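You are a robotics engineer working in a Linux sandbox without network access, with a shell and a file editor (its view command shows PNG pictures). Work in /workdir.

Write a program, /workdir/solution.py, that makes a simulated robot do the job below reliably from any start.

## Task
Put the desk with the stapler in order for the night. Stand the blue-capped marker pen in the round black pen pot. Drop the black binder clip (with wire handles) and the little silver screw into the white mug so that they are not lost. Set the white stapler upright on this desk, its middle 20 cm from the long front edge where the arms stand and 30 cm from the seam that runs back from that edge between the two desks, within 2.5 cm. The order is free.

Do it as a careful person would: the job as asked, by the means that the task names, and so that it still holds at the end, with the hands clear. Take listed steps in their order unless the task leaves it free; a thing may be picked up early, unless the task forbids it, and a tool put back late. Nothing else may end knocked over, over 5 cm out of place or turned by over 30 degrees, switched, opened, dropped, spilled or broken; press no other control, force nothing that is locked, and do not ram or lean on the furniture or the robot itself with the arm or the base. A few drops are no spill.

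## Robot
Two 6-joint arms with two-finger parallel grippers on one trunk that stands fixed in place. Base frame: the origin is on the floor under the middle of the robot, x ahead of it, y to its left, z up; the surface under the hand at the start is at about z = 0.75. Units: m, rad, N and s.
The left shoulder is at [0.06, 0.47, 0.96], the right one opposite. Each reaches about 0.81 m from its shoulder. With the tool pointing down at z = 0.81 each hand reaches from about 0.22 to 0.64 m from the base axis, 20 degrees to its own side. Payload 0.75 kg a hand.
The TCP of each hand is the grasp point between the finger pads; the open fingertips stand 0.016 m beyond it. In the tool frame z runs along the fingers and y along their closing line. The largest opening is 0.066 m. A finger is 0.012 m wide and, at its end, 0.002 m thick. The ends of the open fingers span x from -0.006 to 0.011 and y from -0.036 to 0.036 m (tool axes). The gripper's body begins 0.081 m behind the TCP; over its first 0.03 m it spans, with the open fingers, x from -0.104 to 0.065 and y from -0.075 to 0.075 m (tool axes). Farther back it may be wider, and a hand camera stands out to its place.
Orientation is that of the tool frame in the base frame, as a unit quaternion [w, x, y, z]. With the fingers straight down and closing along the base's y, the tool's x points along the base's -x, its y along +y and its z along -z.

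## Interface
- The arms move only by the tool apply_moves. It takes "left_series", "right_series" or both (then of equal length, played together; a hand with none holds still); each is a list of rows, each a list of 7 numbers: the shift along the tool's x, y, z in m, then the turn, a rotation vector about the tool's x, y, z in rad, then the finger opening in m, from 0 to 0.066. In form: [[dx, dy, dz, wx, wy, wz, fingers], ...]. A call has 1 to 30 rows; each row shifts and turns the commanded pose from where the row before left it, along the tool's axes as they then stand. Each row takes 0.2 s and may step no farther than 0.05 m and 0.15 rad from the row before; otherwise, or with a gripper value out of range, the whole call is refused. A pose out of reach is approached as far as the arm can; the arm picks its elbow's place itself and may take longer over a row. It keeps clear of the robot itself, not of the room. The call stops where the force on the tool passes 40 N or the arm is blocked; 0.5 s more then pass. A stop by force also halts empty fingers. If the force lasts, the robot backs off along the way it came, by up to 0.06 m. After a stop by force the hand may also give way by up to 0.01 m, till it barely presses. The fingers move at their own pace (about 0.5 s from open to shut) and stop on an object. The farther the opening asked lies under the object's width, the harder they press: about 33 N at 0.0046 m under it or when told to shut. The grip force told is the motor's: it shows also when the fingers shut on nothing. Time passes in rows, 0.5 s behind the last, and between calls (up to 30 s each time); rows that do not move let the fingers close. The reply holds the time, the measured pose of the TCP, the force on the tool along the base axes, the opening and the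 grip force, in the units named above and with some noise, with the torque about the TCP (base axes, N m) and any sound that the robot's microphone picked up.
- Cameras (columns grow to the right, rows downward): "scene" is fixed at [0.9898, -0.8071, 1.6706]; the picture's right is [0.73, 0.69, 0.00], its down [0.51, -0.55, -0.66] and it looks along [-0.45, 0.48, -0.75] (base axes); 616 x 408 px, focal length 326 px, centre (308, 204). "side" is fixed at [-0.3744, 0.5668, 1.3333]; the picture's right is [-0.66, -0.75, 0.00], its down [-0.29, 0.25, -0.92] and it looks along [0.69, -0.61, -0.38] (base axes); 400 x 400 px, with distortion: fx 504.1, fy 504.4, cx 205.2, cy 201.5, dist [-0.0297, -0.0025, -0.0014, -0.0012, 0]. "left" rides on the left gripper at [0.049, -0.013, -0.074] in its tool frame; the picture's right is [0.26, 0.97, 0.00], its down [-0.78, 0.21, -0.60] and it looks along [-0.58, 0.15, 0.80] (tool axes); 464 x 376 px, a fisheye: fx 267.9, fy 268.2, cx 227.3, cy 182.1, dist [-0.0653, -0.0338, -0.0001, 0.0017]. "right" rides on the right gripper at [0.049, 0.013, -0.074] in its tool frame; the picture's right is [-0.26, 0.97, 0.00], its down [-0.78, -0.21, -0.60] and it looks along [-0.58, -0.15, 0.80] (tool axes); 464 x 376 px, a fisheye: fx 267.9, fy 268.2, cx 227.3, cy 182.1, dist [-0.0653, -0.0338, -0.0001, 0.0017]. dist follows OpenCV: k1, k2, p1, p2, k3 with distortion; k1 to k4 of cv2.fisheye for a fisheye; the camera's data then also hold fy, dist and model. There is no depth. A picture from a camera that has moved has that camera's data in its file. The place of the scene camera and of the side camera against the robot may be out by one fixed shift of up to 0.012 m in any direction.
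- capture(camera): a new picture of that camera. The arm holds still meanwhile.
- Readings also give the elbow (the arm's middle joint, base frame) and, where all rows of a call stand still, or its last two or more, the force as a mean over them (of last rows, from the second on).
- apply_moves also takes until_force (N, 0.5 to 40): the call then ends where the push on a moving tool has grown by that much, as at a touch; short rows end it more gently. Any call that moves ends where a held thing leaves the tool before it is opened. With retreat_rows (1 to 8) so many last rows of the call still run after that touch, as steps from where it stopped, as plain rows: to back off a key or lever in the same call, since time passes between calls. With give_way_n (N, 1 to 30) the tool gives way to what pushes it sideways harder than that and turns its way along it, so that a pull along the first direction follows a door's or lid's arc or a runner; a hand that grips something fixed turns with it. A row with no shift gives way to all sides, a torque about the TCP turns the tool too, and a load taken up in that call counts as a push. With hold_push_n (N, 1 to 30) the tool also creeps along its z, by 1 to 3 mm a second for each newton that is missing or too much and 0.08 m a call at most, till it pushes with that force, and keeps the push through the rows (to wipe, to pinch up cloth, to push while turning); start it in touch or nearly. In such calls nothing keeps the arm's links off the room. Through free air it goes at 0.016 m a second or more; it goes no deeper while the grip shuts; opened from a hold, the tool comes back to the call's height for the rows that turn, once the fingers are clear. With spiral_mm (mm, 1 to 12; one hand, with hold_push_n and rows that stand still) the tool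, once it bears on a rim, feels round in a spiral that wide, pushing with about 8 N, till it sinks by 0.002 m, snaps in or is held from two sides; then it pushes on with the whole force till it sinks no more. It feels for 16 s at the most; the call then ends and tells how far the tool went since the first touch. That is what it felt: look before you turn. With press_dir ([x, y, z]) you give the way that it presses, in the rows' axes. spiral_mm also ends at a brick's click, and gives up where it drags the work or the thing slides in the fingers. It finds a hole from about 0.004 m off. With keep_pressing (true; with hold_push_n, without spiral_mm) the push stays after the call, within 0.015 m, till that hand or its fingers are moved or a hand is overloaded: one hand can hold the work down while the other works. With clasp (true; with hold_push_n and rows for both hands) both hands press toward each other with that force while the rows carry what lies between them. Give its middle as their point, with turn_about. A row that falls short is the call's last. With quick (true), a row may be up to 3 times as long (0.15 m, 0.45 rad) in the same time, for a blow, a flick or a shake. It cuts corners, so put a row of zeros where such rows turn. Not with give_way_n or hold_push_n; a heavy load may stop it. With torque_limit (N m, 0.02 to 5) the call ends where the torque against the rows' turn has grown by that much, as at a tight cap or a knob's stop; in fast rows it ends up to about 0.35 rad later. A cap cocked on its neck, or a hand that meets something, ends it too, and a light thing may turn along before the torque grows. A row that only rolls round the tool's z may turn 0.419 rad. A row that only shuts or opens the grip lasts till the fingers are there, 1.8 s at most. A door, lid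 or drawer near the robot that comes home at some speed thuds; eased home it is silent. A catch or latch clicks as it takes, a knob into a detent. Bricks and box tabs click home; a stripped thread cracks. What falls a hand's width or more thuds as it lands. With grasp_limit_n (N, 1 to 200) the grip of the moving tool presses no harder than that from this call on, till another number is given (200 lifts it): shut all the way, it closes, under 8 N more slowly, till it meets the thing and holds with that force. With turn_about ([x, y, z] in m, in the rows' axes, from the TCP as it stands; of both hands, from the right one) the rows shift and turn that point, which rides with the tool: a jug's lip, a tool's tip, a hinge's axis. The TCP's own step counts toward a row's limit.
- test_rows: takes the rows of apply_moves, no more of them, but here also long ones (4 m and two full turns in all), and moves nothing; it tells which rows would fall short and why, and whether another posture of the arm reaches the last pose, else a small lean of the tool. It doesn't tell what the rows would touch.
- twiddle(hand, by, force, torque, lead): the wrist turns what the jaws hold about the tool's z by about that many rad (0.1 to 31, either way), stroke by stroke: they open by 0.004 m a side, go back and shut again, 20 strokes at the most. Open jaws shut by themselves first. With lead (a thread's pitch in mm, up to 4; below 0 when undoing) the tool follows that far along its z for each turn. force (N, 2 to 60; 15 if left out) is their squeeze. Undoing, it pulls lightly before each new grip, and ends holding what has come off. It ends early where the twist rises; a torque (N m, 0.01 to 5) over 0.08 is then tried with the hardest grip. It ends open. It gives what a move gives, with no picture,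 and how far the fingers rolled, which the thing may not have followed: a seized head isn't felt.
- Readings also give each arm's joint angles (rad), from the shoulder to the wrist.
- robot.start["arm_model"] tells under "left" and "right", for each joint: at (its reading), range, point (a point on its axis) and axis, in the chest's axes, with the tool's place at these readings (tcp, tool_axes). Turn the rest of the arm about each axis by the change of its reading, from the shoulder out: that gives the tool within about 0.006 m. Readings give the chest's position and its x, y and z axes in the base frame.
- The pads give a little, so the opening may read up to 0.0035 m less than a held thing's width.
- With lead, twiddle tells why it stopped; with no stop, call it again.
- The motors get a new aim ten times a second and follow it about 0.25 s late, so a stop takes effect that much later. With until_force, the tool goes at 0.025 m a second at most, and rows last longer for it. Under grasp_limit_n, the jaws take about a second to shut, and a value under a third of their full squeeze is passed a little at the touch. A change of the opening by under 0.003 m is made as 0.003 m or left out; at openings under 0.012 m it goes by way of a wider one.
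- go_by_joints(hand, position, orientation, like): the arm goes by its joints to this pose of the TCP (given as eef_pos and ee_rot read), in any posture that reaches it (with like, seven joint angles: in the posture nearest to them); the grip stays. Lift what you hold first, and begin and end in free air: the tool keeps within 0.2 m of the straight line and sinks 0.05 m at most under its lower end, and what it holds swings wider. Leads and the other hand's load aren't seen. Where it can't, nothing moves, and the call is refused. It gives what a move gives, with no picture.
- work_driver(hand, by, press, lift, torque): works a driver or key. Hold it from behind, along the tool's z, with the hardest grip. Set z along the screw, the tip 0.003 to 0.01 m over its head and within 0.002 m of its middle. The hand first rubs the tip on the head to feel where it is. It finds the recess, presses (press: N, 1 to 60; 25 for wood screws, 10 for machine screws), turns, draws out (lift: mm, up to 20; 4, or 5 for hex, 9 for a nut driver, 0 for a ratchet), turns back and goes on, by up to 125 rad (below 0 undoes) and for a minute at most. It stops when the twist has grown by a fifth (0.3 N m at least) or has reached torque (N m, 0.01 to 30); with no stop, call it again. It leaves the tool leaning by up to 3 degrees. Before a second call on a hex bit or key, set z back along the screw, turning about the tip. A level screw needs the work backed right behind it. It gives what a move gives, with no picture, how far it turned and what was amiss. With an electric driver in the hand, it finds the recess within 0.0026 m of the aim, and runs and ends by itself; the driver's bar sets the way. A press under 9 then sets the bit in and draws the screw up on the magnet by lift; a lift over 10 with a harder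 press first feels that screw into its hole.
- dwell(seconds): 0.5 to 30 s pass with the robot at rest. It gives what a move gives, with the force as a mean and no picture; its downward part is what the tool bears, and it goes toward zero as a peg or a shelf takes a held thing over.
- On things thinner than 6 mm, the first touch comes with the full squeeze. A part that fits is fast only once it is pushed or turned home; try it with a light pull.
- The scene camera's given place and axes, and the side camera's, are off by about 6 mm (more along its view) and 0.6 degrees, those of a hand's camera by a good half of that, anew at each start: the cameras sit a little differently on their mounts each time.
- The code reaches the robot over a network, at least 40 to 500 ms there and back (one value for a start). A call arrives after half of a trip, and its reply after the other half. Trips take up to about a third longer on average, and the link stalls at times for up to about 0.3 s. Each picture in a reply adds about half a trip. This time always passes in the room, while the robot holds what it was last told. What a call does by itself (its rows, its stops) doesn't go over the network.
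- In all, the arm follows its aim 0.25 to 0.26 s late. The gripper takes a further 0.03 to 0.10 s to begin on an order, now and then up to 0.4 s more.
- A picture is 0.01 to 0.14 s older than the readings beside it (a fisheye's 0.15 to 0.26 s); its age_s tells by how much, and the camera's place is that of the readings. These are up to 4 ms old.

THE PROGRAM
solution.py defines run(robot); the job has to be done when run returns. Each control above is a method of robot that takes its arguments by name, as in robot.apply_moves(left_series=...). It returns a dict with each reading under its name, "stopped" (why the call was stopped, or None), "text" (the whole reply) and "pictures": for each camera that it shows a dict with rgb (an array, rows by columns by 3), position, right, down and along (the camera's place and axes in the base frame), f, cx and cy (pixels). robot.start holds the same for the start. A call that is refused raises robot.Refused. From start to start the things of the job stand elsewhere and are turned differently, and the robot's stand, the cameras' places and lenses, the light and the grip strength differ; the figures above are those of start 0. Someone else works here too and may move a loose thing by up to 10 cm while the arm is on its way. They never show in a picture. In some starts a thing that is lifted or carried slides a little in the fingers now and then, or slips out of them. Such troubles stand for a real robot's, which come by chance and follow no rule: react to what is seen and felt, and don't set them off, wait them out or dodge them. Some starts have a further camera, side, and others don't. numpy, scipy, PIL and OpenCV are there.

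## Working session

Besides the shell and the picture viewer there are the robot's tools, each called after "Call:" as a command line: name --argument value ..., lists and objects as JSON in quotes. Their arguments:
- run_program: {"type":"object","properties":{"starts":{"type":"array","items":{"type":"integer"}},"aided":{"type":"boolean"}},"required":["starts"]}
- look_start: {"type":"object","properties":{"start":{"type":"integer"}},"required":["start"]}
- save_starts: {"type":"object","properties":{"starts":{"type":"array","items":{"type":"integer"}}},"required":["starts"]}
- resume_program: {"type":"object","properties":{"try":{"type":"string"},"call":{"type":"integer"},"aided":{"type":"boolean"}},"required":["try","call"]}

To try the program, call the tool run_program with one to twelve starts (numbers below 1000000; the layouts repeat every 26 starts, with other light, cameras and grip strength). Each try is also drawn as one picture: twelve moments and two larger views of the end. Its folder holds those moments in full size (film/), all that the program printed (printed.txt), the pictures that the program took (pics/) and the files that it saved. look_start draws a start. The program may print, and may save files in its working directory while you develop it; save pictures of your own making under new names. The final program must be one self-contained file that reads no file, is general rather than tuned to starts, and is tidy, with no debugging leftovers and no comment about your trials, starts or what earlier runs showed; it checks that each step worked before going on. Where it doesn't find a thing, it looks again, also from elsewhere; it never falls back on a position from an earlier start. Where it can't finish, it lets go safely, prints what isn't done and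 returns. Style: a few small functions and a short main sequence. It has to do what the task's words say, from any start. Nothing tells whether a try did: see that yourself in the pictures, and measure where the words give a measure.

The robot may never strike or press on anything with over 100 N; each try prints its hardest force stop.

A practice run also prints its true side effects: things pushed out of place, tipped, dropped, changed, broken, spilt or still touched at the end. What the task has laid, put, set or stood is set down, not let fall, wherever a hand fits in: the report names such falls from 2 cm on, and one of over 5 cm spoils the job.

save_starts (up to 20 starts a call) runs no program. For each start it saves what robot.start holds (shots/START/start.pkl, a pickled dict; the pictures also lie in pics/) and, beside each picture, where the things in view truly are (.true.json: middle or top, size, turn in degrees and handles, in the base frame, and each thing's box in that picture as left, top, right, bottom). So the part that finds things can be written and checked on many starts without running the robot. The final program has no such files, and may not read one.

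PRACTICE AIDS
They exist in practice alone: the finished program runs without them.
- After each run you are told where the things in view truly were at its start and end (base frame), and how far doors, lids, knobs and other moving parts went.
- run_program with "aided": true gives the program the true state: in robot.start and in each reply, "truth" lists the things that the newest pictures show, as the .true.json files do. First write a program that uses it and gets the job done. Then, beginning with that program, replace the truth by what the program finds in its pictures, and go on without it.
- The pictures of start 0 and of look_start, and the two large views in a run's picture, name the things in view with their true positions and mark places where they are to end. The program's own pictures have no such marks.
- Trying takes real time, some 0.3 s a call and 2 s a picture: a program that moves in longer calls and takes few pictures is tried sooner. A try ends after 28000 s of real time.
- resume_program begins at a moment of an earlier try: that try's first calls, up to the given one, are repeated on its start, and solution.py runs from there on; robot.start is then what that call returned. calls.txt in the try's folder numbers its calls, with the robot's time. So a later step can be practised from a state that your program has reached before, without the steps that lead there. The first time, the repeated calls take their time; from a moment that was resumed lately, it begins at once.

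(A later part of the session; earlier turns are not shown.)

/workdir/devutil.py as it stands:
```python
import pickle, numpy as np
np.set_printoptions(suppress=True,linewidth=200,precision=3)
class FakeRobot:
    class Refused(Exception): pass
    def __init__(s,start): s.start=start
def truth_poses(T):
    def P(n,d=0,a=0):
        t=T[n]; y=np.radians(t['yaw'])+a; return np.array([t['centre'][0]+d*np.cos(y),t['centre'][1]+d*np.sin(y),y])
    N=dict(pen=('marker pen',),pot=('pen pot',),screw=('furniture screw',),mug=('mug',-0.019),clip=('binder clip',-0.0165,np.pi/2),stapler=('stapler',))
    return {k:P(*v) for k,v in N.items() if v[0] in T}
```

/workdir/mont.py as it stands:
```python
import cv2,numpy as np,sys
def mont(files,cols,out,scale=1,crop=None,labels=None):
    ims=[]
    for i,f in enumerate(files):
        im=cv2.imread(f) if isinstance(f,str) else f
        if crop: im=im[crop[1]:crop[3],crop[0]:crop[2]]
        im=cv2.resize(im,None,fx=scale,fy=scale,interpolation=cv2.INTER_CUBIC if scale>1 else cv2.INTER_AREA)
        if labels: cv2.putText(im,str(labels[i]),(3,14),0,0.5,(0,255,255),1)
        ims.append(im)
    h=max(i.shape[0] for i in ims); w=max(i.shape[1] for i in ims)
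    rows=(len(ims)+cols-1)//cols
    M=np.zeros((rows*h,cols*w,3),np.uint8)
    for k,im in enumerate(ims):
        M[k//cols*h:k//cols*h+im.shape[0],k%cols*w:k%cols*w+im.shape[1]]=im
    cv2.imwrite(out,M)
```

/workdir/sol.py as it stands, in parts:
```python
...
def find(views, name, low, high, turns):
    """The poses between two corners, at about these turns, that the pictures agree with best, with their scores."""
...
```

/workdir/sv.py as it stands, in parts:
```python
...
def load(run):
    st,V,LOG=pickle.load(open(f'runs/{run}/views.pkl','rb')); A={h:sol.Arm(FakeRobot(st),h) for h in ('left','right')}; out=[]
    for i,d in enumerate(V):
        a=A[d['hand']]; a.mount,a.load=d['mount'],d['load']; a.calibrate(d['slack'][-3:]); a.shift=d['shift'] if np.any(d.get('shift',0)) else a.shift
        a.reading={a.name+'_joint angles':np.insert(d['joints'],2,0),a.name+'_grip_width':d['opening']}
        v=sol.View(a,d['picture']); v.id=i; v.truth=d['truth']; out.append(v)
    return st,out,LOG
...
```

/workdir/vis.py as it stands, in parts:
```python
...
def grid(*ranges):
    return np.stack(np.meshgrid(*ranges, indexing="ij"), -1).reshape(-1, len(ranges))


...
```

```bash
cd /workdir && sed -n 420,790p sol.py
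```

```text
        return elbow + self.links[1] * forearm[..., 2] + self.links[2] * rot[..., 2], rot, elbow

    def solve(self, position, rot, reserve=0.007):
        """The joint angles nearest to these poses, and their room to the limits (rad; below 0: out of reach)."""
        upper, fore, hand = self.links
        x, y, z = np.moveaxis(position - hand * rot[..., 2] - self.shoulder - self.shift, -1, 0)
        reach = np.sqrt(x * x + y * y + z * z)
        spare = upper + fore - reserve - reach
        span = reach + spare.clip(None, 0)
        bend = np.arccos(np.clip((span ** 2 - upper ** 2 - fore ** 2) / (2 * upper * fore), -1, 1))
        waist = np.arctan2(y, x)
        lift = np.arctan2(np.hypot(x, y), z) - np.arctan2(fore * np.sin(bend), upper + fore * np.cos(bend))
        m = inverse(turn("ZY", waist, lift + bend)) @ rot
        wrist = (np.arctan2(m[..., 1, 2], m[..., 0, 2]), np.arccos(m[..., 2, 2].clip(-1, 1)),
                 np.arctan2(m[..., 2, 1], -m[..., 2, 0]))
        joints = np.stack([waist, lift - CRANK, bend + CRANK, *wrist], -1) * self.signs
        low, high = self.limits + self.slack + [[0.06], [-0.06]]
        return joints.clip(low, high), np.minimum(np.minimum(joints - low, high - joints).min(-1), spare * 5)

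    def clearance(self, joints, blocks, opening, load, at_work=False):
        """The gap from the arm and its load to the blocks and the desk, which fingers and load may touch at work."""
        position, rot, elbow = self.forward(joints)
        fingers = FINGER_BALLS + [0, opening / 2, 0, 0]
        balls = np.r_[BODY, fingers, fingers * [1, -1, 1, 1], load]
        points = position[..., None, :] + balls[:, :3] @ inverse(rot)
        forearm = np.linspace(elbow, position - self.links[2] * rot[..., 2], 5, axis=-2)
        points, radii = np.concatenate([forearm, points], -2), np.r_[[0.04] * 5, balls[:, 3]]
        above = (points[..., 2] - DESK - radii)[..., :5 + len(BODY) if at_work else None]
        return np.minimum((distance(points, blocks) - radii).min(-1), above.min(-1))

    def leeway(self, joints, opening):
        """The gap to where the robot, going by its readings, stops the arm short of its own base plate."""
        plate = STAND[0] + np.r_[self.shift[:2], 0, 0, 0, 0, self.shift[2], self.shift[2]]
        return self.clearance(joints - self.slack, [plate], opening, NO_LOAD, at_work=True) + 0.002

    def line(self, position, rot):
        """The joint angles along the straight way from here to a pose."""
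        start, start_rot = self.pose()
        angle = Rotation.from_matrix(start_rot.T @ rot).magnitude()
        count = int(min(14, max(np.linalg.norm(position - start) / 0.02, angle / 0.1))) + 2
        return self.solve(np.linspace(start, position, count), blend(start_rot, rot, np.linspace(0, 1, count)))[0]

    def aims(self, path):
        """The readings to aim at to follow a path: how far a soft joint trails its aim depends on its direction."""
        aims, lead = [self.aim], self.aim - self.read_joints()
        for joints, step in zip(path[1:], np.diff(path, axis=0)):
            reach = apart(self.forward(joints)[0], self.shoulder)
            lead = (lead + 20 * step).clip(*TRAIL * [1, reach, 1, 1, 1, 1])
            aims.append(joints - self.slack + lead)
        return np.array(aims)

    def arrived(self, reply, aim):
        """Take in a move's reply. False where it is to be repeated: near full stretch, friction alone can stop it."""
        before, self.reading, stopped = self.pose()[0], reply, reply["stopped"]
        stall = 1 if np.linalg.norm(self.pose()[0] - before) < 0.005 else 0.4
        self.aim, self.stalls = (self.read_joints(), self.stalls + stall) if stopped else (aim, 0)
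        if stopped and not ("force" in stopped and self.joints()[2] < STRETCHED and self.stalls < 5):
            raise Retry(f"the {self.name} arm was stopped: {stopped}")
        return not stopped

    def trace(self, aims, **options):
        """Move through these aims, one row from each to the next; whether the arm arrived."""
        positions, rots, _ = self.forward(np.array(aims))
        shifts = np.einsum("nij,ni->nj", rots[:-1], np.diff(positions, axis=0))
        turns = Rotation.from_matrix(inverse(rots[:-1]) @ rots[1:]).as_rotvec()
        rows = np.c_[shifts, turns, [self.fingers] * len(turns)].round(7).tolist()
        try:
            return self.arrived(self.robot.apply_moves(**{self.name + "_series": rows}, **options), aims[-1])
        except self.robot.Refused as refusal:
            raise Retry(f"a move was refused: {refusal}")

    def grip(self, opening, **options):
        self.fingers = min(opening, OPEN)
        while not self.trace([self.aim] * 4, **options):
            pass

    def reach(self, position, rot):
        """Go straight to a pose; what is still missing."""
        while True:
            aims = self.aims(self.line(position, rot))
            if self.trace(np.insert(aims, range(1, len(aims)), (aims[:-1] + aims[1:]) / 2, 0)):
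                return position - self.pose()[0]

    def jump(self, aim):
        """Go by the joints to where they read like this; in rows where the robot finds no way by itself."""
        position, rot, _ = self.forward(aim)
        goal = dict(hand=self.name, position=(position - self.shift).tolist(), like=np.insert(aim, 2, 0).tolist(),
                    orientation=np.roll(Rotation.from_matrix(rot).as_quat(), 1).tolist())
        while True:
            try:
                there = self.arrived(self.robot.go_by_joints(**goal), aim)
            except self.robot.Refused:
                there = self.trace(np.linspace(self.aim, aim, 31))
            if there:
                return

    def glide(self, position, rot, within=0.004):
        """Go straight to a pose, and make up for what the soft joints leave over."""
        bias = np.zeros(3)
        for _ in range(4):
            missing = self.reach(position + bias, rot) - bias
            if np.linalg.norm(missing) < within:
                break
            bias = (bias + missing).clip(-0.01, 0.01)

    def feel(self, position, rot, step=0.003):
        """Creep straight down to a pose; True where something bore the tool up or held it back on the way."""
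        start, bias = self.pose()[0], np.zeros(3)
        length = np.linalg.norm(position - start)
        way = (position - start) / length
        for target in np.linspace(start, position, int(length / step) + 2)[1:]:
            missing = self.reach(target + bias, rot) - bias
            push = self.reading[self.name + "_force"][2]
            if push > 12 or missing @ way > (0.005 if push > 6 else 0.025):
                self.reach(*self.pose())
                return True
            bias = (bias + 0.4 * (missing - way * (missing @ way))).clip(-0.005, 0.005)
        return False

    def swing(self, goal, blocks):
        """Go by the joints: up till there is room above all that may stand on the desk, across, and down."""
        ends = np.array([self.joints(), goal])
        positions, rots, _ = self.forward(ends)
        routes = []
        for level in np.arange(0.9, 1.2, 0.025):
            low = positions[:, 2] < level - 0.015
            vias = self.solve(np.c_[positions[:, :2], [level] * 2], rots, AT_EASE)[0]
            route = np.array([ends[0], *np.where(low[:, None], vias, ends), ends[1]])
            legs = np.linspace(route[:-1], route[1:], 30, axis=1)
            rise, sink = self.clearance(legs[::2], blocks, self.width(), self.load)
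            across = self.clearance(legs[1], [*blocks, TALL_THINGS], self.width(), self.load)
            gaps = across.min() - 0.03, rise.min() - min(rise[0], 0.02) + 0.01, sink.min() - min(sink[-1], 0.02) + 0.01
            routes.append((min(*gaps, 0), route[1:][[low[0], True, low[1]]]))
        for stop in max(routes, key=lambda pair: pair[0])[1]:
            count = int(abs(stop - self.joints()).max() / 1.3) + 2
            for aim in self.aims(np.linspace(self.joints(), stop, count))[1:]:
                self.jump(aim)

    def carry(self, position, rot, blocks):
        """Take a load to a pose: low, by the shortest clear way round what stands on the desk, or else over it."""
        start, start_rot = self.pose()
        vias = (start + position) / 2 + grid(*[np.linspace(-0.2, 0.2, 11)] * 2, [0, 0.02, 0.05])
        points = np.hstack([np.linspace(start, vias, 12, False, axis=1), np.linspace(vias, position, 13, axis=1)])
        rots = blend(start_rot, rot, np.linspace(0, 1, 25))
        paths, room = self.solve(points, rots)
        gaps = self.clearance(paths, blocks, self.width(), self.load, at_work=True)
        out, left = np.linalg.norm(points - start, axis=-1), np.linalg.norm(points - position, axis=-1)
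        needed = np.minimum(gaps[:, :1] + 0.2 * out, gaps[:, -1:] + 0.2 * left).clip(None, 0.035) - 0.005
        clear = ((room > 0) & (gaps > needed)).all(1) & (abs(np.diff(paths, axis=1)).max((1, 2)) < 0.2)
        if clear.any():
            self.reach(vias[np.where(clear, (out ** 2 + left ** 2)[:, 12], np.inf).argmin()], rots[12])
            self.reach(position, rot)
        else:
            self.swing(paths[0, -1], blocks)

    def look(self):
        return View(self, self.robot.capture(camera=self.name)["pictures"][self.name])


# ---------------------------------------------------------------- the desk

# Where a hand takes pictures of its half of the desk (x, y, yaw), and how far aside of there in later rounds.
SURVEY = ((0.28, 0.36, -45), (0.39, 0.20, 0), (0.48, 0.38, -45),
          (0.48, 0.30, -90), (0.40, 0.40, -135), (0.39, 0.12, -135))
ASIDES = (0, 0.035, 0.07)
SIGHT = np.array([-0.21, 0.0, 0.978])  # a line of sight past the fingers, in the tool's axes
# The things as blocks (x, half length, half width, rounding, height) in their own frames.
SOLIDS = {"pen": [(0, 0.058, 0, 0.01, 0.02)], "clip": [(0, 0.01, 0.016, 0, 0.017), (0.027, 0.016, 0.006, 0, 0.01)],
          "screw": [(0, 0, 0, 0.008, 0.013)], "stapler": [(0, 0.059, 0.016, 0, 0.06)],
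          "pot": [(0, 0, 0, 0.04, 0.098)], "mug": [(0, 0, 0, 0.04, 0.095), (0.05, 0.017, 0, 0.013, 0.085)]}
POT_WITH_PEN = [(0, 0, 0, 0.05, 0.135)]
# The robot's own base plate and shoulders, and the space to keep out of till the desk has been seen.
STAND = [(-0.1, 0, 0, 0.29, 0.6, 0, 0.80, 0.85), *[(0.06, y, 0, 0, 0, 0.12, 0.85, 1.0) for y in (-0.47, 0.47)]]
UNEXPLORED = [(0.5, 0, 0, 0.5, 0.7, 0, DESK, 0.87), (0.8, 0, 0, 0.13, 0.7, 0, DESK, 0.97)]


class Desk:
    """What is known of the desk: its seams and the pose (x, y, yaw) of each thing on it."""

    def __init__(self, robot):
        self.arms = [Arm(robot, name) for name in ("left", "right")]
        self.back, self.seam, self.at, self.misses, self.tried = None, None, {}, [], []

    def goal(self):
        return np.array([self.back - DESK_DEPTH + FROM_FRONT, self.seam - FROM_SEAM])

    def blocks(self, *without):
        """All that an arm has to keep clear of."""
        if self.back is None:
            return [*STAND, *UNEXPLORED]
        partition = (self.back - 0.008, self.seam - 0.58, 0, 0.018, 0.41, 0, DESK, 0.975)
        clutter = (self.back, self.seam - 0.60, 0, 0.086, 0.35, 0, DESK, 0.82)
        solids = SOLIDS if "pen" in (*self.at, *without) else {**SOLIDS, "pot": POT_WITH_PEN}
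        things = [(*placed(np.array([[x, 0, 0]]), pose)[0, :2], pose[2], *size, DESK, DESK + height)
                  for name, pose in self.at.items() if name not in without for x, *size, height in solids[name]]
        return [*STAND, partition, clutter, *things]

    def park(self, arm):
        if abs(arm.joints() - PARK).max() > 0.2:
            arm.swing(PARK, self.blocks())

    def use(self, arm):
        """Make way for this arm."""
        self.park(self.arms[1 - self.arms.index(arm)])

    def survey(self, arm, aside=0.0):
        """Pictures of this arm's half of the desk from above."""
        self.use(arm)
        side, views = arm.side, []
        for x, y, yaw in SURVEY:
            rot = turn("ZY", side * (np.radians(yaw) - aside * 10), 0.35) @ DOWN
            with suppress(Retry):
                arm.swing(arm.solve(np.array([x, side * (y + aside), 1.04]), rot)[0], self.blocks())
            views.append(arm.look())
        return views

    def explore(self, aside):
        """Calibrate both hands, and find the seams and the things."""
        views = []
        for arm in self.arms:
            own = self.survey(arm, aside)
            arm.mount = fit_mount(own)
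            for view in own:
                view.place()
            arm.calibrate(fit_slack(own))
            for view in own:
                view.place()
            views += own
        self.seam = find_seam(views, 1, (0.25, 0.65), (0.25, 0.9))
        self.back = find_seam(views, 0, (0.6, 0.95), (self.seam - 0.15, self.seam + 0.15))
        for name in THINGS:
            self.locate(name, views)
        self.measure_seams()

    def measure_seams(self):
        """Look at the seams from straight above, where the hand's errors matter least."""
        arm, views = self.arms[0], []
        self.use(arm)
        crossing, beside_goal = (self.back - 0.04, self.seam, 2.6, 0.7), (self.goal()[0], self.seam - 0.02, -1.57, 0.3)
        for x, y, yaw, tilt in (crossing, beside_goal):
            arm.swing(arm.solve(np.array([x, y, 0.91]), turn("ZY", yaw, tilt) @ DOWN, AT_EASE)[0], self.blocks())
            views.append(arm.look())
        self.seam = find_seam(views, 1, (self.seam - 0.04, self.seam + 0.04), (0.25, self.back))
        self.back = find_seam(views, 0, (self.back - 0.04, self.back + 0.04), (self.seam - 0.12, self.seam + 0.12))

    def locate(self, name, views, within=None):
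        """Find a thing in these pictures, anywhere or within a distance of its known place; True if it is there."""
        known, close = self.at.get(name), len(views) == 1
        low, high = (0.15, -0.45), (self.back - 0.09, self.seam + 0.15)
        if within:
            low, high = known[:2] - within, known[:2] + within + 0.001
        yaws = known[2] + np.arange(-1, 2) * np.pi / 12 if close else np.arange(24) * np.pi / 12
        turns = np.zeros((1, 1)) if name in ROUND else grid(yaws, *known[3:, None]) if close else grid(yaws)
        found = find(views, "far screw" if name == "screw" and not close else name, low, high, turns)
        best, score = max(found, key=lambda pair: pair[1])
        if name == "pen" and not close and score < UNMISTAKABLE:
            found += find(views, name, best[:2] - 0.1, best[:2] + 0.1, grid(yaws, PITCHES))
        found = [(pose, score - (0 if close else self.doubt(name, pose, score))) for pose, score in found]
        pose, score = max(found, key=lambda pair: pair[1])
        if name == "mug":
            pose[2] = known[2] if close else find_handle(views, pose)
        there = score > (0.12 + 10 * apart(pose, known) if close else SURE[name])
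        if there:
            self.at[name] = pose
        elif within:
            self.misses.append((name, known))
        return there

    def doubt(self, name, pose, score):
        """What speaks against a find: something else stands or looks alike there, or it was sought there in vain."""
        taken = distance(np.r_[pose[:2], DESK + 0.005], self.blocks(name)) < 0.005
        alike = pose[0] > self.back - 0.12 or abs(pose[1] - self.seam) < 0.012
        in_vain = sum(missed == name and apart(place, pose) < 0.03 for missed, place in self.misses)
        return (taken + 0.3 * alike) * (name in GRIPS) + 0.15 * in_vain * (score < UNMISTAKABLE)

    def lookouts(self, arm, name, away, lean, like):
        """Joint angles, near to like and apart from each other, at which the camera sees a thing past the fingers."""
        rots = turn("ZY", *grid(np.arange(24) * np.pi / 12, np.arange(-1.2, 1.0, 0.2)).T) @ DOWN
        eyes = np.r_[self.at[name][:2], DESK] - away * rots @ SIGHT
        joints, room = arm.solve(eyes - rots @ arm.mount, rots)
        gap = arm.clearance(joints, self.blocks(), OPEN, arm.load)
        costs = 4 * abs(np.arccos((-rots[:, 2] @ SIGHT).clip(-1, 1)) - lean) + 0.15 * abs(joints - like).sum(1)
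        costs += 8 * (0.25 - room).clip(0) + 100 * (0.04 - gap).clip(0)
        while True:
            best = costs.argmin()
            yield joints[best]
            costs += 3 * (1 - np.linalg.norm(eyes - eyes[best], axis=1) / 0.2).clip(0)

    def inspect(self, arm, name):
        """Find a thing in pictures of its surroundings from three sides, or else by a search."""
        self.use(arm)
        views = []
        for joints in itertools.islice(self.lookouts(arm, name, 0.35, 0.45, arm.joints()), 3):
            arm.swing(joints, self.blocks())
            views.append(arm.look())
        if not self.locate(name, views, 0.12):
            self.search(name)

    def search(self, name):
        """Look for a thing all over the desk, and again from other places; note where the others are now."""
        self.at.pop(name, None)
        for aside in ASIDES:
            views = [view for arm in self.arms for view in self.survey(arm, aside)]
            for other in THINGS:
                if other == name or other in self.at:
                    self.locate(other, views)
            if name in self.at:
                return
        raise Lost(f"the {name} was not found")


# ---------------------------------------------------------------- planning

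# Where a thing may be grasped (own frame), the opening before and the widths when held, the degrees by which the
# closing line may be skewed (with their costs) or rolled, and the thing's container.
Grip = namedtuple("Grip", "points opening widths skews rolls home")
GRIPS = {
    "pen": Grip([(x, 0, 0.009) for x in (0.046, -0.046, 0)], 0.045, (0.012, 0.024), {0: 0, 12: 3}, (0, 10), "pot"),
    "screw": Grip([(0, 0, 0.006)], 0.032, (0.003, 0.015), {0: 0, 15: 0.5, 30: 2, 60: 3, 90: 1.5}, (0, 10), "mug"),
    "clip": Grip([(-0.002, 0, 0.007)], 0.054, (0.008, 0.04), {0: 0, 12: 0.6, 24: 3, 36: 6, 48: 9}, (0, 10), "mug"),
    "stapler": Grip([(-0.010, 0, 0.013)], 0.052, (0.022, 0.037), {0: 0, 8: 0.4, 16: 2}, (0, 8, 16, 22), None),
}
GENTLY, FIRMLY = 12, 200  # limits of the grip force; a hard squeeze can shoot the screw out of the fingers
Hold = namedtuple("Hold", "arm point rot")  # the pads' place and the tool's axes in the held thing's frame
Move = namedtuple("Move", "cost stops rot planned")  # the tool's stops and axes for a thing at the planned pose
Plan = namedtuple("Plan", "cost hold grasp spot")  # with a spot, the thing is set down there for a second grasp
AWKWARD = 5  # the cost from which it pays to take a thing later, or in two grasps


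def tip_height(rot, opening):
    """How far the lowest corner of the fingertips lies above the TCP."""
    return (rot[..., 2, :] @ grid((0, 0.01), (-opening / 2, opening / 2), [0.016]).T).min(-1)


def load_of(name, hold):
    """The held thing as balls (x, y, z, radius) in the tool's frame."""
    balls = np.array([[x + along, 0, height / 2, max(width + rounding, 0.4 * height)]
                      for x, length, width, rounding, height in SOLIDS[name]
                      for along in np.linspace(-length, length, 7) * (1 - 0.7 * min(width / (length + 1e-9), 1))])
    return np.c_[(balls[:, :3] - hold.point) @ hold.rot + PAD, balls[:, 3]]


def cheapest(arm, costs, stops, rots, planned, blocks, opening, load=NO_LOAD):
    """Of several ways, each a row of stops with one orientation, the cheapest that has room; None if none has."""
    joints, room = arm.solve(stops, rots[:, None])
    able = (room.min(1) > 0) & (np.ptp(joints, axis=1).max(1) < 1)
    if not able.any():
        return None
    gap = arm.clearance(joints[able], blocks, opening, load, at_work=True)
    gap = np.minimum(gap, arm.leeway(joints[able], opening)).min(1)
    costs = costs[able] + 0.03 * abs(joints[able, 0] - arm.joints()).sum(1)
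    costs += np.interp(gap, [-0.012, -0.001, 0, 0.025], [20, 10, 1.5, 0], left=np.inf)
    costs += np.interp(room[able].min(1), [0, 0.04, 0.25], [5, 0.6, 0])
    best = costs.argmin()
    return Move(costs[best], stops[able][best], rots[able][best], planned) if costs[best] < np.inf else None


def plan_grasp(desk, name, pose, hold):
    """The stops: at the thing, just above it, and far enough back to see all of it."""
    grip = GRIPS[name]
    skews, rolls = grid(*[np.union1d(a, np.negative(a)) for a in (list(grip.skews), grip.rolls)]).T
    rots = turn("ZYX", pose[2] + np.radians(skews), pose[3:].sum(), np.radians(rolls)) @ hold.rot
    positions = placed(np.array([hold.point]), pose)[0] - rots @ PAD
    positions[:, 2] = np.maximum(positions[:, 2], DESK + 0.001 - tip_height(rots, grip.opening))
    costs = np.array([grip.skews[abs(skew)] for skew in skews]) + 0.15 * abs(rolls)
    costs += (1 - abs(hold.rot[2, 2])) * (5 if name in ROUND else 2.5)
    costs += 1.5 * max(-hold.rot[2, 0] - 0.4 * (name == "pen"), 0)
    stops = np.stack([positions, positions + 0.025 * UP, positions - 0.09 * rots[..., 2]], 1)
    return cheapest(hold.arm, costs, stops, rots, pose, desk.blocks(name), grip.opening)
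```

```bash
cd /workdir && sed -n 790,1120p sol.py
```

```text
def plan_release(desk, name, hold, spot=None):
    """Where to let go of the thing: in its container or on its goal, or on a spot (x, y, yaw) of the desk.

    The stops: at that place, just above it, and clear above it."""
    home = GRIPS[name].home if spot is None else None
    place = desk.at[home] if home else np.r_[desk.goal(), 0] if spot is None else spot
    yaws = np.arange(24) * np.pi / 12 if spot is None else spot[2:3]
    if home == "pot":
        end = np.sign(hold.point[0])
        pitches = -end * np.radians([90, 82, 98, 75, 105])
        anchor, heights = (-end * 0.025, 0, 0.009), (0.05, 0.165, 0.165)
    elif home == "mug":
        pitches = np.radians(np.arange(-45, 46, 15))
        anchor, heights = (0.008 * (name == "clip"), 0, 0), (0.098 if name == "clip" else 0.085, 0.145, 0.145)
    else:
        pitches, anchor, heights = [0], (0, 0, 0), (0, 0.025, 0.09)
    yaws, pitches = grid(yaws, pitches).T
    turned = turn("ZY", yaws, pitches)
    rots = turned @ hold.rot
    stops = (np.r_[place[:2], DESK] + turned @ (hold.point - anchor) - rots @ PAD)[:, None] + np.outer(heights, UP)
    costs = {"pot": 5 * abs(np.cos(pitches)) + 2 * (1 + rots[:, 2, 2] - rots[:, 2, 0].clip(None, 0)),
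             "mug": 3 * (1 + rots[:, 2, 2]) + 0.3 * abs(pitches), None: 0 * yaws}[home]
    blocks, load = desk.blocks(name, "mug" if home == "mug" else None), NO_LOAD if home else load_of(name, hold)
    return cheapest(hold.arm, costs, stops, rots, place, blocks, GRIPS[name].widths[1] + 0.012, load)


def plan_transfer(desk, name, pose, spot=None):
    """The best hold and grasp of a thing at this pose from which the same hand can deliver it."""
    plans, grip = [Plan(np.inf, None, None, spot)], GRIPS[name]
    arms = desk.arms[:1] if spot is None and not grip.home else desk.arms
    points = grip.points[:2] if spot is None else grip.points[-1:]
    for arm, point, flip, tilt in itertools.product(arms, points, (0, np.pi), np.radians(np.arange(-56, 57, 8))):
        hold = Hold(arm, point - 0.006 * UP * leaning(pose), turn("ZY", flip, tilt) @ DOWN)
        in_view = name != "pen" or hold.rot[0, 0] * point[0] >= 0
        grasp = in_view and plan_grasp(desk, name, pose, hold)
        release = grasp and plan_release(desk, name, hold, spot)
        if release:
            failures = sum(old.arm is arm and (old.point == point).all() and np.allclose(old.rot, hold.rot, atol=0.2)
                           for old, place in desk.tried if apart(place, pose) < 0.02)
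            plans.append(Plan(grasp.cost + release.cost + failures, hold, grasp, spot))
    return min(plans, key=lambda plan: plan.cost)


def plan_route(desk, name):
    """The plan to deliver a thing, or, where that is easier, to bring it to a free spot first."""
    pose, others = desk.at[name], desk.blocks(name)
    direct = plan_transfer(desk, name, pose)
    if direct.cost > AWKWARD:
        spots = grid(np.arange(0.34, 0.55, 0.1), np.arange(-0.16, 0.25, 0.08), np.arange(4) * np.pi / 2)
        room = distance(placed(np.zeros((1, 3)), spots)[:, 0], others).clip(None, 0.15)
        for spot in spots[np.argsort(0.1 * abs(spots[:, 1]) - room)[:24]]:
            first = plan_transfer(desk, name, pose, spot)
            if first.cost + 2 < direct.cost and plan_transfer(desk, name, spot).cost < min(direct.cost - 2, 8):
                return first
    if not direct.grasp:
        desk.misses.append((name, pose))
        raise Retry(f"no way to take the {name}")
    return direct


def follow(move, pose):
    """A move's stops and orientation for a thing that has turned out to be at this pose."""
    spin = turn("Z", pose[2] - move.planned[2])
    return np.r_[pose[:2], 0] + (move.stops - np.r_[move.planned[:2], 0]) @ spin.T, spin @ move.rot


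# ---------------------------------------------------------------- handling

def check_held(arm, name):
    low, high = GRIPS[name].widths
    if not low < arm.width() < high:
        raise Retry(f"the {name} is not in the fingers (opening {arm.width():.3f} m)")


def aim_at(desk, arm, name):
    """Refine a thing's pose from a close picture.

    Of the stapler, white on white, only the long edges show. The screw's yaw is 0 till it is seen from this close."""
    view, known = arm.look(), desk.at[name]
    if name == "stapler":
        poses = known + np.outer(np.arange(-0.015, 0.015, 0.001), [-np.sin(known[2]), np.cos(known[2]), 0])
        scores = gaussian_filter1d(likeness(view, name, poses)[0], 1)
        desk.at[name], there = poses[scores.argmax()], scores.max() > 0.12
    else:
        there = desk.locate(name, [view], 0.027)
    if not there:
        raise Retry(f"the {name} is not where it was")
    if name == "screw":
        yaws = known[2] + np.linspace(-0.1, 0.1, 3) if known[2] else np.arange(48) * np.pi / 24
        desk.at[name] = fit_screw(view, desk.at[name], yaws)


def approach(desk, name):
    """Bring an open hand to where it sees the thing as the plan has it."""
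    for _ in range(3):
        _, hold, grasp, spot = plan_route(desk, name)
        desk.use(hold.arm)
        desk.tried.append((hold, grasp.planned))
        hold.arm.swing(hold.arm.solve(grasp.stops[2], grasp.rot)[0], desk.blocks())
        hold.arm.grip(GRIPS[name].opening)
        aim_at(desk, hold.arm, name)
        if apart(desk.at[name], grasp.planned) < 0.02 and abs(wrap(desk.at[name][2] - grasp.planned[2])) < 0.25:
            return hold, grasp, spot
        desk.tried.pop()
    raise Retry(f"the {name} is never where it was seen")


def touch_desk(arm, position, rot):
    """Lower the open fingers onto the desk, which shows the hand's true height."""
    arm.feel(np.r_[position[:2], DESK - tip_height(rot, arm.fingers) - 0.016], rot)
    position, rot = arm.pose()
    height = position[2] + tip_height(rot, arm.fingers) - DESK
    if height > 0.009:
        raise Retry("the fingers came down on something")
    arm.shift[2] -= height


def pick(desk, name):
    """Grasp a thing and lift it a little; how it is held, where it lay, and the spot for a second grasp."""
    hold, grasp, spot = approach(desk, name)
    arm = hold.arm
    stops, rot = follow(grasp, desk.at[name])
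    arm.glide(stops[2], rot)
    if arm.feel(stops[1], rot, 0.006):
        raise Retry(f"something is in the way above the {name}")
    if name != "stapler":
        aim_at(desk, arm, name)
        stops, rot = follow(grasp, desk.at[name])
        arm.glide(stops[1], rot)
    if not leaning(grasp.planned):
        touch_desk(arm, stops[0], rot)
    arm.glide(stops[0], rot)
    arm.grip(0, grasp_limit_n=GENTLY if name == "screw" else FIRMLY)
    origin = desk.at[name]
    if arm.width() < 0.003:
        desk.misses.append((name, origin))
    check_held(arm, name)
    arm.load = load_of(name, hold)
    del desk.at[name]
    arm.glide(stops[1], rot)
    check_held(arm, name)
    return hold, origin, spot


def lower(arm, name, release, beyond):
    """Lower the held thing to a release's first stop, or beyond it till it stands; False if it met something early."""
    arm.glide(release.stops[1], release.rot)
    check_held(arm, name)
    arm.feel(release.stops[0] - beyond * UP, release.rot, 0.004)
    return arm.pose()[0][2] < release.stops[0][2] + 0.024


def let_go(arm, name, release):
    arm.load = NO_LOAD
    arm.grip(arm.width() + (0.012 if name in ("screw", "clip") else 0.02))
    arm.glide(release.stops[2], release.rot, 0.01)
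    arm.grip(OPEN)


def set_down(desk, name, hold, spot):
    """Set the held thing on a spot of the desk, or on its goal."""
    release = plan_release(desk, name, hold, spot)
    if not release:
        raise Retry(f"no room to set the {name} down")
    desk.use(hold.arm)
    hold.arm.carry(release.stops[1], release.rot, desk.blocks())
    lower(hold.arm, name, release, 0.02)
    let_go(hold.arm, name, release)
    along = release.rot @ hold.rot[0]
    desk.at[name] = np.r_[release.planned[:2], np.arctan2(along[1], along[0])]


def watch(desk, arm, home, like, exactly=False):
    """A picture of a container from above, at or near these joint angles. One that has moved is sought first."""
    for from_there in (exactly, False, False):
        desk.use(arm)
        arm.swing(like if from_there else next(desk.lookouts(arm, home, 0.28, 0, like)), desk.blocks())
        view, known = arm.look(), desk.at[home]
        if not desk.locate(home, [view], 0.027):
            desk.inspect(arm, home)
        elif apart(desk.at[home], known) < 0.02:
            return view
    raise Retry(f"the {home} is never where it was seen")


def inside(view, pose, height, radius):
    """A small map of what shows on a disc in a container, against the shade of the desk."""
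    points = np.insert(grid(*[np.linspace(-radius, radius, 81)] * 2), 2, height, 1)
    shades = view.read("grey", placed(points, pose * [1, 1, 0])) - np.nanpercentile(view.layers["grey"], 70)
    return np.where(np.hypot(*points.T[:2]) < radius, shades, np.nan).reshape(81, 81)


def look_into(desk, home):
    """A map of what the mug's floor or the pot's mouth shows."""
    if home not in desk.at:
        desk.search(home)
    view = watch(desk, desk.arms[int(desk.at[home][1] < 0.05)], home, PARK)
    return inside(view, desk.at[home], *{"mug": (0.01, 0.04), "pot": (0.09, 0.036)}[home])


def floor_shows(desk, arm, home):
    """Whether the container's dark floor is still seen beyond the fingers."""
    shades = inside(arm.look(), desk.at[home], 0.01, 0.03)
    return np.sum(shades < -0.9) >= 0.25 * np.isfinite(shades).sum()


def something_new(before, after):
    """How many cells of a container's map are far lighter or darker than before, with the maps best aligned."""
    high = maximum_filter(np.nan_to_num(before, nan=np.inf), 5) + 0.19
    low = minimum_filter(np.nan_to_num(before, nan=-np.inf), 5) - 0.19
    after = after - np.nanmedian(after - before)
    shifted = np.array([np.roll(after, shift, (0, 1)) for shift in grid(*[range(-8, 9, 2)] * 2)])
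    return ((shifted > high) | (shifted < low)).sum((1, 2)).min()


def gauge_pen(view, hold):
    """How the pen really sits in the fingers, in which it may slide and tip, from the edges of its blue parts."""
    end, (places, signs) = np.sign(hold.point[0]), np.transpose(BLUE_EDGES)
    arcs = np.where(places * end > 0.065, -0.0085, 0.0085)[:, None, None] * turn("X", np.linspace(-0.5, 0.5, 5))[..., 2]
    arcs += np.outer(places, [1, 0, 0])[:, None] + 0.009 * UP
    changes = grid(np.arange(-15, 16), [0], np.arange(-6, 10), np.arange(-20, 31)) * [0.001, 0, 0.001, 0.02]
    points, rots = hold.point + changes[:, :3], turn("Y", end * changes[:, 3]) @ hold.rot
    pixels = view.tool_pixels((arcs - points[:, None, None]) @ rots[:, None] + PAD)
    step = 3 * end * view.arm.camera_axes[:2, 0]
    edges = (sample(view.blue, pixels + step) - sample(view.blue, pixels - step)).mean(-1) * signs
    best = np.argmax(np.nansum(edges / (abs(edges) + 0.1), 1) - changes ** 2 @ [1000, 0, 3000, 1])
    tip = min(changes[best, 3], np.arcsin(abs(hold.rot[0, 0])) - END_ON)
    return Hold(hold.arm, points[best], turn("Y", end * tip) @ hold.rot)


def put_in(desk, name, hold):
    """Put the held thing into its container. The screw hides so little of it that it goes straight over the mouth."""
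    arm, home = hold.arm, GRIPS[name].home
    release = plan_release(desk, name, hold)
    for checked in (False, True):
        above = arm.solve(release.stops[1], release.rot)[0] if release else arm.joints()
        view = watch(desk, arm, home, above, exactly=release and name == "screw" and not checked)
        check_held(arm, name)
        release = plan_release(desk, name, gauge_pen(view, hold) if name == "pen" else hold)
        if not release:
            break
        arm.swing(arm.solve(release.stops[1], release.rot)[0], desk.blocks(name))
        if lower(arm, name, release, 0.02 if home == "pot" else 0) and (checked or floor_shows(desk, arm, home)):
            return let_go(arm, name, release)
        arm.glide(release.stops[2], release.rot)
    raise Retry(f"the {name} would not go into the {home}")


def back_off(desk, name, hold, origin):
    """After a trouble: put back what is still held, and lift the open hands clear."""
    for arm in desk.arms:
        with suppress(Retry):
            if hold and len(arm.load):
                check_held(arm, name)
                set_down(desk, name, hold, origin)
        with suppress(Retry):
            position, rot = arm.pose()
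            if len(arm.load) and arm.width() > 0.003:
                arm.feel(np.r_[position[:2], DESK], rot, 0.006)
        with suppress(Retry):
            arm.load = NO_LOAD
            position, rot = arm.pose()
            if position[2] < 0.9:
                arm.grip(arm.width() + 0.012)
                arm.reach(position + 0.07 * UP, rot)
            arm.grip(OPEN)
    desk.at.pop(name, None)


def put_away(desk, name):
    """Bring one thing to its place, with several attempts; True once it is seen there."""
    home, before = GRIPS[name].home, None
    for _ in range(6):
        hold = origin = None
        try:
            if home:
                contents = look_into(desk, home)
                if before is not None and something_new(before, contents) > (25 if name == "screw" else 150):
                    return True
                before = None
            if name not in desk.at:
                desk.search(name)
            if not home:
                desk.inspect(desk.arms[0], name)
                if apart(desk.at[name], desk.goal()) < 0.01:
                    return True
            hold, origin, spot = pick(desk, name)
            if spot is not None or not home:
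                set_down(desk, name, hold, spot)
            else:
                before = contents
                put_in(desk, name, hold)
        except Retry as trouble:
            print(trouble)
            back_off(desk, name, hold, origin)
            if isinstance(trouble, Lost):
                break
    return False


def agenda(desk, done):
    """What is left to do, awkward things last. The stapler stands free, so it is checked after any other thing."""
    def awkward(name):
        seen = name in desk.at and GRIPS[name].home in (*desk.at, None)
        return not seen or plan_transfer(desk, name, desk.at[name]).cost > AWKWARD
    names = sorted((name for name in done if not done[name]), key=awkward)
    return [*names, "stapler"] if names and names[-1] != "stapler" else names


def run(robot):
    desk, done = Desk(robot), dict.fromkeys(GRIPS, False)
    for aside in ASIDES:
        with suppress(Retry):
            desk.explore(aside)
            for _ in range(2):
                for name in agenda(desk, done):
                    done[name] = put_away(desk, name)
            break
    for arm in desk.arms:
        with suppress(Retry):
            desk.park(arm)
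    for name in done:
        if not done[name]:
            print(f"Not done: the {name} was not seen in its place.")
```

```bash
cd /workdir && ls runs/038_start20 runs/038_start20/pics | head -80; cat sv.py sheet.py; tail -30 runs/038_start20/printed.txt
```

```text
runs/038_start20:
calls.pkl
calls.txt
film
film.png
pics
printed.txt
solution.py
trace.txt
views.pkl

runs/038_start20/pics:
095_left.json
095_left.png
096_right.json
096_right.png
101_left.json
101_left.png
103_left.json
103_left.png
105_left.json
105_left.png
108_left.json
108_left.png
110_left.json
110_left.png
112_left.json
112_left.png
117_right.json
117_right.png
119_right.json
119_right.png
121_right.json
121_right.png
123_right.json
123_right.png
126_right.json
126_right.png
128_right.json
128_right.png
134_left.json
134_left.png
139_left.json
139_left.png
142_right.json
142_right.png
145_right.json
145_right.png
161_right.json
161_right.png
172_right.json
172_right.png
175_left.json
175_left.png
177_left.json
177_left.png
179_left.json
179_left.png
181_left.json
181_left.png
184_left.json
184_left.png
186_left.json
186_left.png
190_right.json
190_right.png
192_right.json
192_right.png
194_right.json
194_right.png
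196_right.json
196_right.png
199_right.json
199_right.png
201_right.json
201_right.png
206_right.json
206_right.png
221_right.json
221_right.png
# show views of a run with the found outlines: sv.py run ids...
import sys,pickle,cv2,numpy as np,sol
from devutil import *
from mont import mont
def load(run):
    st,V,LOG=pickle.load(open(f'runs/{run}/views.pkl','rb')); A={h:sol.Arm(FakeRobot(st),h) for h in ('left','right')}; out=[]
    for i,d in enumerate(V):
        a=A[d['hand']]; a.mount,a.load=d['mount'],d['load']; a.calibrate(d['slack'][-3:]); a.shift=d['shift'] if np.any(d.get('shift',0)) else a.shift
        a.reading={a.name+'_joint angles':np.insert(d['joints'],2,0),a.name+'_grip_width':d['opening']}
        v=sol.View(a,d['picture']); v.id=i; v.truth=d['truth']; out.append(v)
    return st,out,LOG
def draw(v,LOG,gain=1.3):
    im=np.clip(v.picture['rgb'][...,::-1]*gain,0,255).astype(np.uint8).copy()
    cv2.drawContours(im,cv2.findContours(v.clear.astype(np.uint8),1,1)[0],-1,(255,128,0))
    for l in LOG:
        if v.id in l['views']:
            for c in sol.CUES[l['name']]:
                for u in v.lens((sol.placed(np.c_[c.spots[:,:2]+c.outward*(c.margins[0] if l['name'] in sol.ROUND else 0),c.spots[:,2]],l['pose'])-v.eye)@v.axes.T): cv2.circle(im,tuple(u.round().astype(int).tolist()),1,(0,0,255),-1)
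    return im
if __name__=='__main__':
    st,V,LOG=load(sys.argv[1]); ids=list(map(int,sys.argv[2:]))
    mont([draw(V[i],LOG) for i in ids],4,'v/a.png',labels=ids)
import sys,glob,cv2,numpy as np
f=sorted(glob.glob(f'runs/{sys.argv[1]}/pics/*.png'))
f=[p for p in f if 'left' in p or 'right' in p][int(sys.argv[2]):int(sys.argv[3])]
ims=[]
for p in f:
    im=cv2.imread(p); cv2.putText(im,p.split('/')[-1],(5,18),0,0.6,(0,255,255),2); ims.append(im)
while len(ims)%4: ims.append(ims[0]*0)
cv2.imwrite('v/a.png',np.vstack([np.hstack(ims[i:i+4]) for i in range(0,len(ims),4)]))
the right arm was stopped: stopped in row 3 (right hand): the held thing left the tool; the commanded pose is now the measured one
the pen is not in the fingers (opening 0.000 m)
True
```

```bash
cd /workdir && python sv.py 038_start20 15 16 30 31 45 46 47 48 && grep -n "" runs/038_start20/trace.txt | sed -n 60,140p | cut -c1-170
```

```text
60:  swung to (653,408,911)
61:  look 12 left
62:    #34 t176 go_by l n1 d(0,0,0) p (534,348,919) F (17,-1,-4) w 65.9  
63:    #35 t178 go_by l n1 d(0,0,0) p (394,339,910) F (14,-4,-4) w 65.9  
64:    #36 t180 go_by l n1 d(0,0,0) p (275,388,905) F (12,-4,-3) w 65.9  
65:  swung to (279,389,909)
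66:  look 13 left
67:seam (403)
68:seam (706)
69:    #38 t181 go_by l n1 d(0,0,0) p (284,444,1136) F (3,-2,-8) w 65.9  
70:  swung to (275,447,1132)
71:    #39 t183 go_by r n1 d(0,0,0) p (442,-235,956) F (-17,-11,-2) w 65.6  
72:  swung to (440,-233,956)
73:  look 14 right
74:  find pot 14 1 -> (411,-237) (0) score 0.84  
75:PLAN pen right cost 1.72 point (-46,0,3) tilt -24 roll -0 (210,-111,844) None
76:    #41 t185 go_by r n1 d(0,0,0) p (253,-116,920) F (14,16,-1) w 65.6  
77:  swung to (249,-116,923)
78:    #42 t186 apply r n3 d(0,0,0) p (252,-115,919) F (13,16,-0) w 44.5  
79:  look 15 right
80:  find pen 15 1 -> (223,-119) (348,50) score 0.66  
81:    #44 t187 apply r n2 d(11,-8,5) p (240,-121,920) F (12,15,0) w 44.5  
82:    # miss (-5,-2,20)
83:  glide off (0,0,-2)
84:    #45 t188 apply r n2 d(-3,-0,16) p (237,-119,917) F (5,4,5) w 44.5  
85:    # miss (-6,-13,-25)
86:    #46 t189 apply r n2 d(-1,-1,9) p (234,-120,911) F (4,2,7) w 44.5  
87:    # miss (-4,-13,-9)
88:    #47 t190 apply r n2 d(6,1,-7) p (231,-119,907) F (10,13,-1) w 44.5  
89:    # miss (-4,-12,-10)
90:    #48 t191 apply r n2 d(1,-0,5) p (228,-119,902) F (9,12,0) w 44.5  
91:    # miss (-6,-10,-12)
92:    #49 t192 apply r n2 d(-3,-2,18) p (224,-119,897) F (3,3,7) w 44.5  
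93:    # miss (-9,3,-8)
94:    #50 t193 apply r n2 d(2,1,5) p (221,-118,893) F (3,3,6) w 44.5  
95:    # miss (-3,-4,-2)
96:    #51 t194 apply r n2 d(1,0,5) p (216,-116,889) F (3,3,6) w 44.5  
97:    # miss (4,-12,-8)
98:    #52 t195 apply r n2 d(1,-0,6) p (213,-116,884) F (3,2,6) w 44.5  
99:    # miss (3,-4,-5)
100:    #53 t196 apply r n2 d(1,0,5) p (211,-116,879) F (3,3,6) w 44.5  
101:    # miss (0,-3,-1)
102:    #54 t197 apply r n2 d(1,0,5) p (207,-114,875) F (4,2,6) w 44.5  
103:    # miss (0,-9,-5)
104:    #55 t198 apply r n2 d(1,-0,5) p (203,-114,870) F (3,4,7) w 44.5  
105:    # miss (8,-1,-1)
106:    #56 t199 apply r n2 d(1,0,5) p (200,-114,865) F (-2,-4,3) w 44.5  
107:    # miss (4,3,12)
108:  feel False off (-0,-1,-1) herr (-0)
109:  look 16 right
110:  find pen 16 1 -> (222,-120) (350,50) score 0.34  
111:    #58 t201 apply r n2 d(0,2,-6) p (200,-114,866) F (-7,-10,-1) w 44.5  
112:    # miss (-6,-7,-6)
113:  glide off (1,1,1)
114:    #59 t202 apply r n4 d(-11,-4,28) p (201,-115,841) F (3,4,5) w 44.5  
115:    # miss (-19,1,-3)
116:  glide off (2,-0,0)
117:    #60 t203 apply r n3 d(0,0,0) p (201,-114,841) F (-1,-2,4) w 13.8  
118:    #61 t205 apply r n4 d(14,6,-39) p (201,-115,856) F (0,1,-0) w 0.0 stopped in row 3 (right hand): the held thing left the tool; the commanded pose is now the measu
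119:RETRY in reach the right arm was stopped: stopped in row 3 (right hand): the held thing left the tool; the commanded pose is now the measured one
120:RETRY in glide the right arm was stopped: stopped in row 3 (right hand): the held thing left the tool; the commanded pose is now the measured one
121:RETRY in pick the right arm was stopped: stopped in row 3 (right hand): the held thing left the tool; the commanded pose is now the measured one
122:    #62 t206 apply l n3 d(0,0,0) p (284,445,1137) F (0,-1,-0) w 65.9  
123:    #63 t208 apply r n3 d(0,0,0) p (201,-115,856) F (-0,0,1) w 12.2  
124:    #64 t210 apply r n8 d(30,4,-82) p (203,-114,930) F (-0,-2,-10) w 12.2  
125:    # miss (-2,-16,-49)
126:    #65 t211 apply r n3 d(0,0,0) p (204,-114,932) F (-4,-1,-9) w 65.9  
127:BACKED OFF
128:    #66 t213 go_by r n1 d(0,0,0) p (443,-237,955) F (-18,-11,-6) w 65.9  
129:  swung to (440,-235,954)
130:  look 17 right
131:  find pot 17 1 -> (413,-240) (0) score 0.83  
132:    #68 t215 go_by r n1 d(0,0,0) p (276,-482,1134) F (12,2,8) w 65.9  
133:  swung to (281,-479,1133)
134:    #69 t216 go_by l n1 d(0,0,0) p (278,358,1038) F (0,0,4) w 65.9  
135:  swung to (280,361,1041)
136:  look 18 left
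137:    #71 t218 go_by l n1 d(0,0,0) p (386,198,1046) F (-16,10,-8) w 65.9  
138:  swung to (390,200,1040)
139:  look 19 left
140:    #73 t220 go_by l n1 d(0,0,0) p (485,378,1036) F (-20,4,-8) w 65.9  
```

View /workdir/v/a.png

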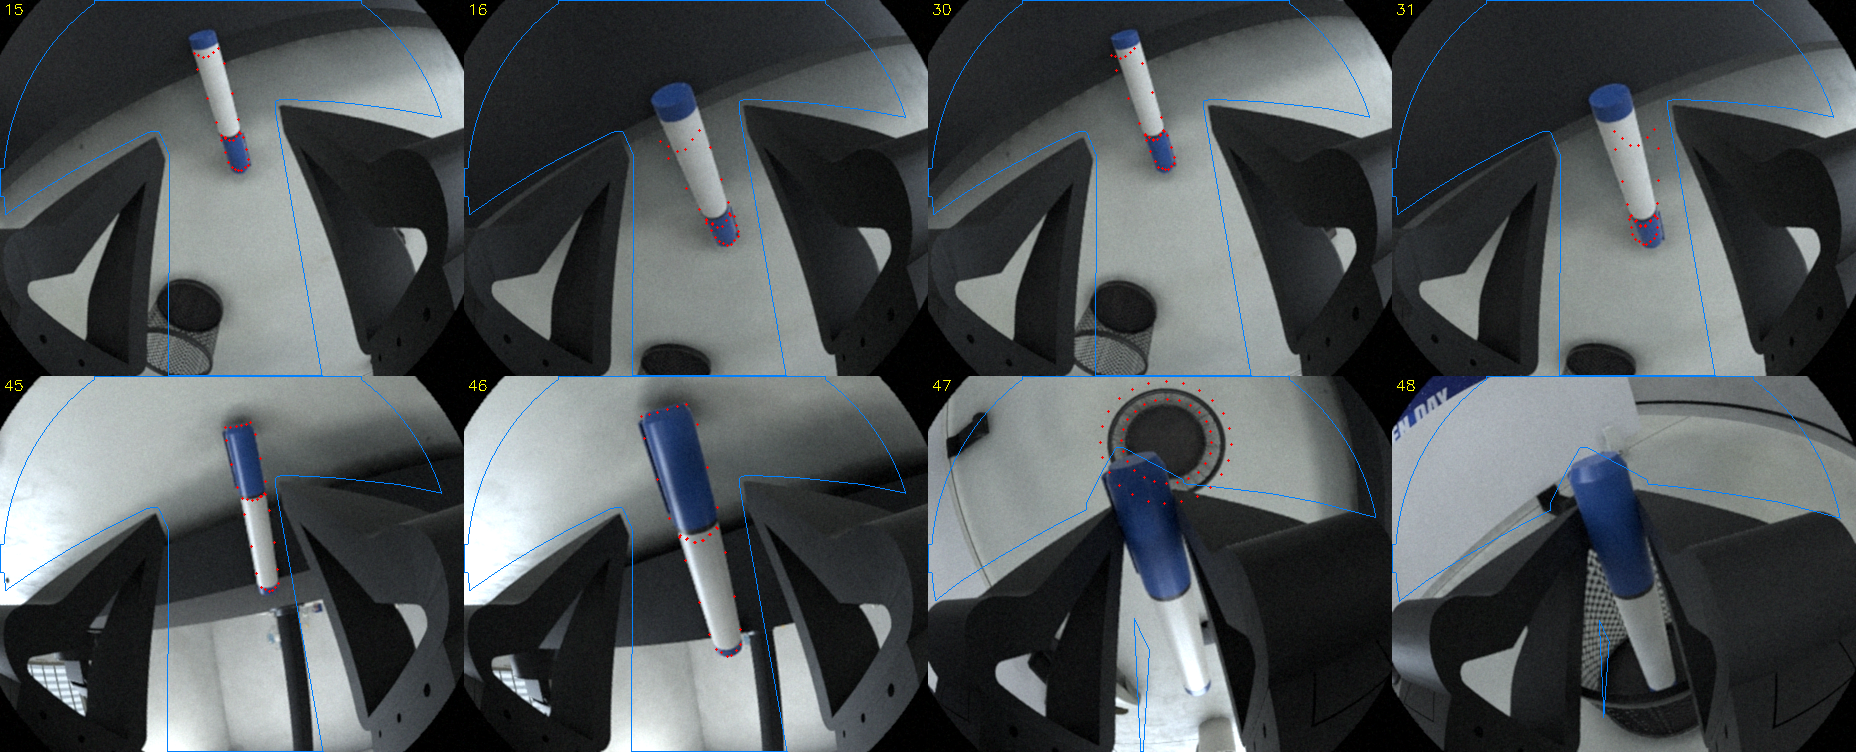

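```bash
cd /workdir && cat > t76.py <<'E'
import sys,time,numpy as np,sol
from sv import load
st,V,LOG=load('038_start20')
yaws=np.arange(24)*np.pi/12
for ids in (range(0,12),range(18,30),range(33,45)):
    views=[V[i] for i in ids]
    start=np.array([0.237,-0.11,np.radians(348),0])
    for p in (32,35,38,41,44,47,50,53):
        start[3]=np.radians(p)
        f=sol.find(views,'pen',start[:2]-0.02,start[:2]+0.02,sol.grid(yaws[-3:],[start[3]]))
        pose,s=max(f,key=lambda q:q[1]); print(p,(pose[:2]*1000).round(),np.degrees(pose[2]).round(),round(s,3))
    print()
for i in (15,16,30,31,45,46):
    out=[]
    for p in (32,35,38,41,44,47,50,53):
        f=sol.find([V[i]],'pen',np.array([0.2,-0.14]),np.array([0.26,-0.09]),sol.grid(yaws[-3:],[np.radians(p)]))
        pose,s=max(f,key=lambda q:q[1]); out.append(f'{p}:{s:.2f}')
    print(i,*out)
E
python t76.py; grep -n "pen" runs/038_start20/calls.txt | head
```

```text
32 [ 227. -113.] 353.0 0.779
35 [ 228. -113.] 353.0 0.788
38 [ 230. -113.] 353.0 0.794
41 [ 231. -113.] 353.0 0.801
44 [ 233. -114.] 353.0 0.809
47 [ 235. -114.] 352.0 0.816
50 [ 237. -115.] 353.0 0.82
53 [ 237. -114.] 352.0 0.758

32 [ 228. -110.] 353.0 0.739
35 [ 229. -110.] 352.0 0.749
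38 [ 232. -110.] 351.0 0.756
41 [ 233. -110.] 351.0 0.764
44 [ 235. -110.] 349.0 0.773
47 [ 236. -111.] 350.0 0.772
50 [ 239. -111.] 350.0 0.781
53 [ 239. -112.] 351.0 0.68

32 [ 232. -102.] 346.0 0.742
35 [ 233. -102.] 345.0 0.753
38 [ 236. -102.] 344.0 0.762
41 [ 236. -103.] 344.0 0.759
44 [ 239. -101.] 341.0 0.782
47 [ 241. -102.] 342.0 0.783
50 [ 240. -105.] 344.0 0.738
53 [ 241. -108.] 346.0 0.673

15 32:0.63 35:0.69 38:0.74 41:0.78 44:0.82 47:0.81 50:0.66 53:0.45
16 32:0.26 35:0.29 38:0.50 41:0.63 44:0.63 47:0.51 50:0.38 53:0.38
30 32:0.65 35:0.70 38:0.75 41:0.79 44:0.82 47:0.81 50:0.65 53:0.49
31 32:0.24 35:0.35 38:0.54 41:0.63 44:0.61 47:0.45 50:0.34 53:0.36
45 32:0.65 35:0.74 38:0.80 41:0.65 44:0.56 47:0.49 50:0.43 53:0.52
46 32:0.64 35:0.64 38:0.48 41:0.39 44:0.36 47:0.35 50:0.33 53:0.27
```

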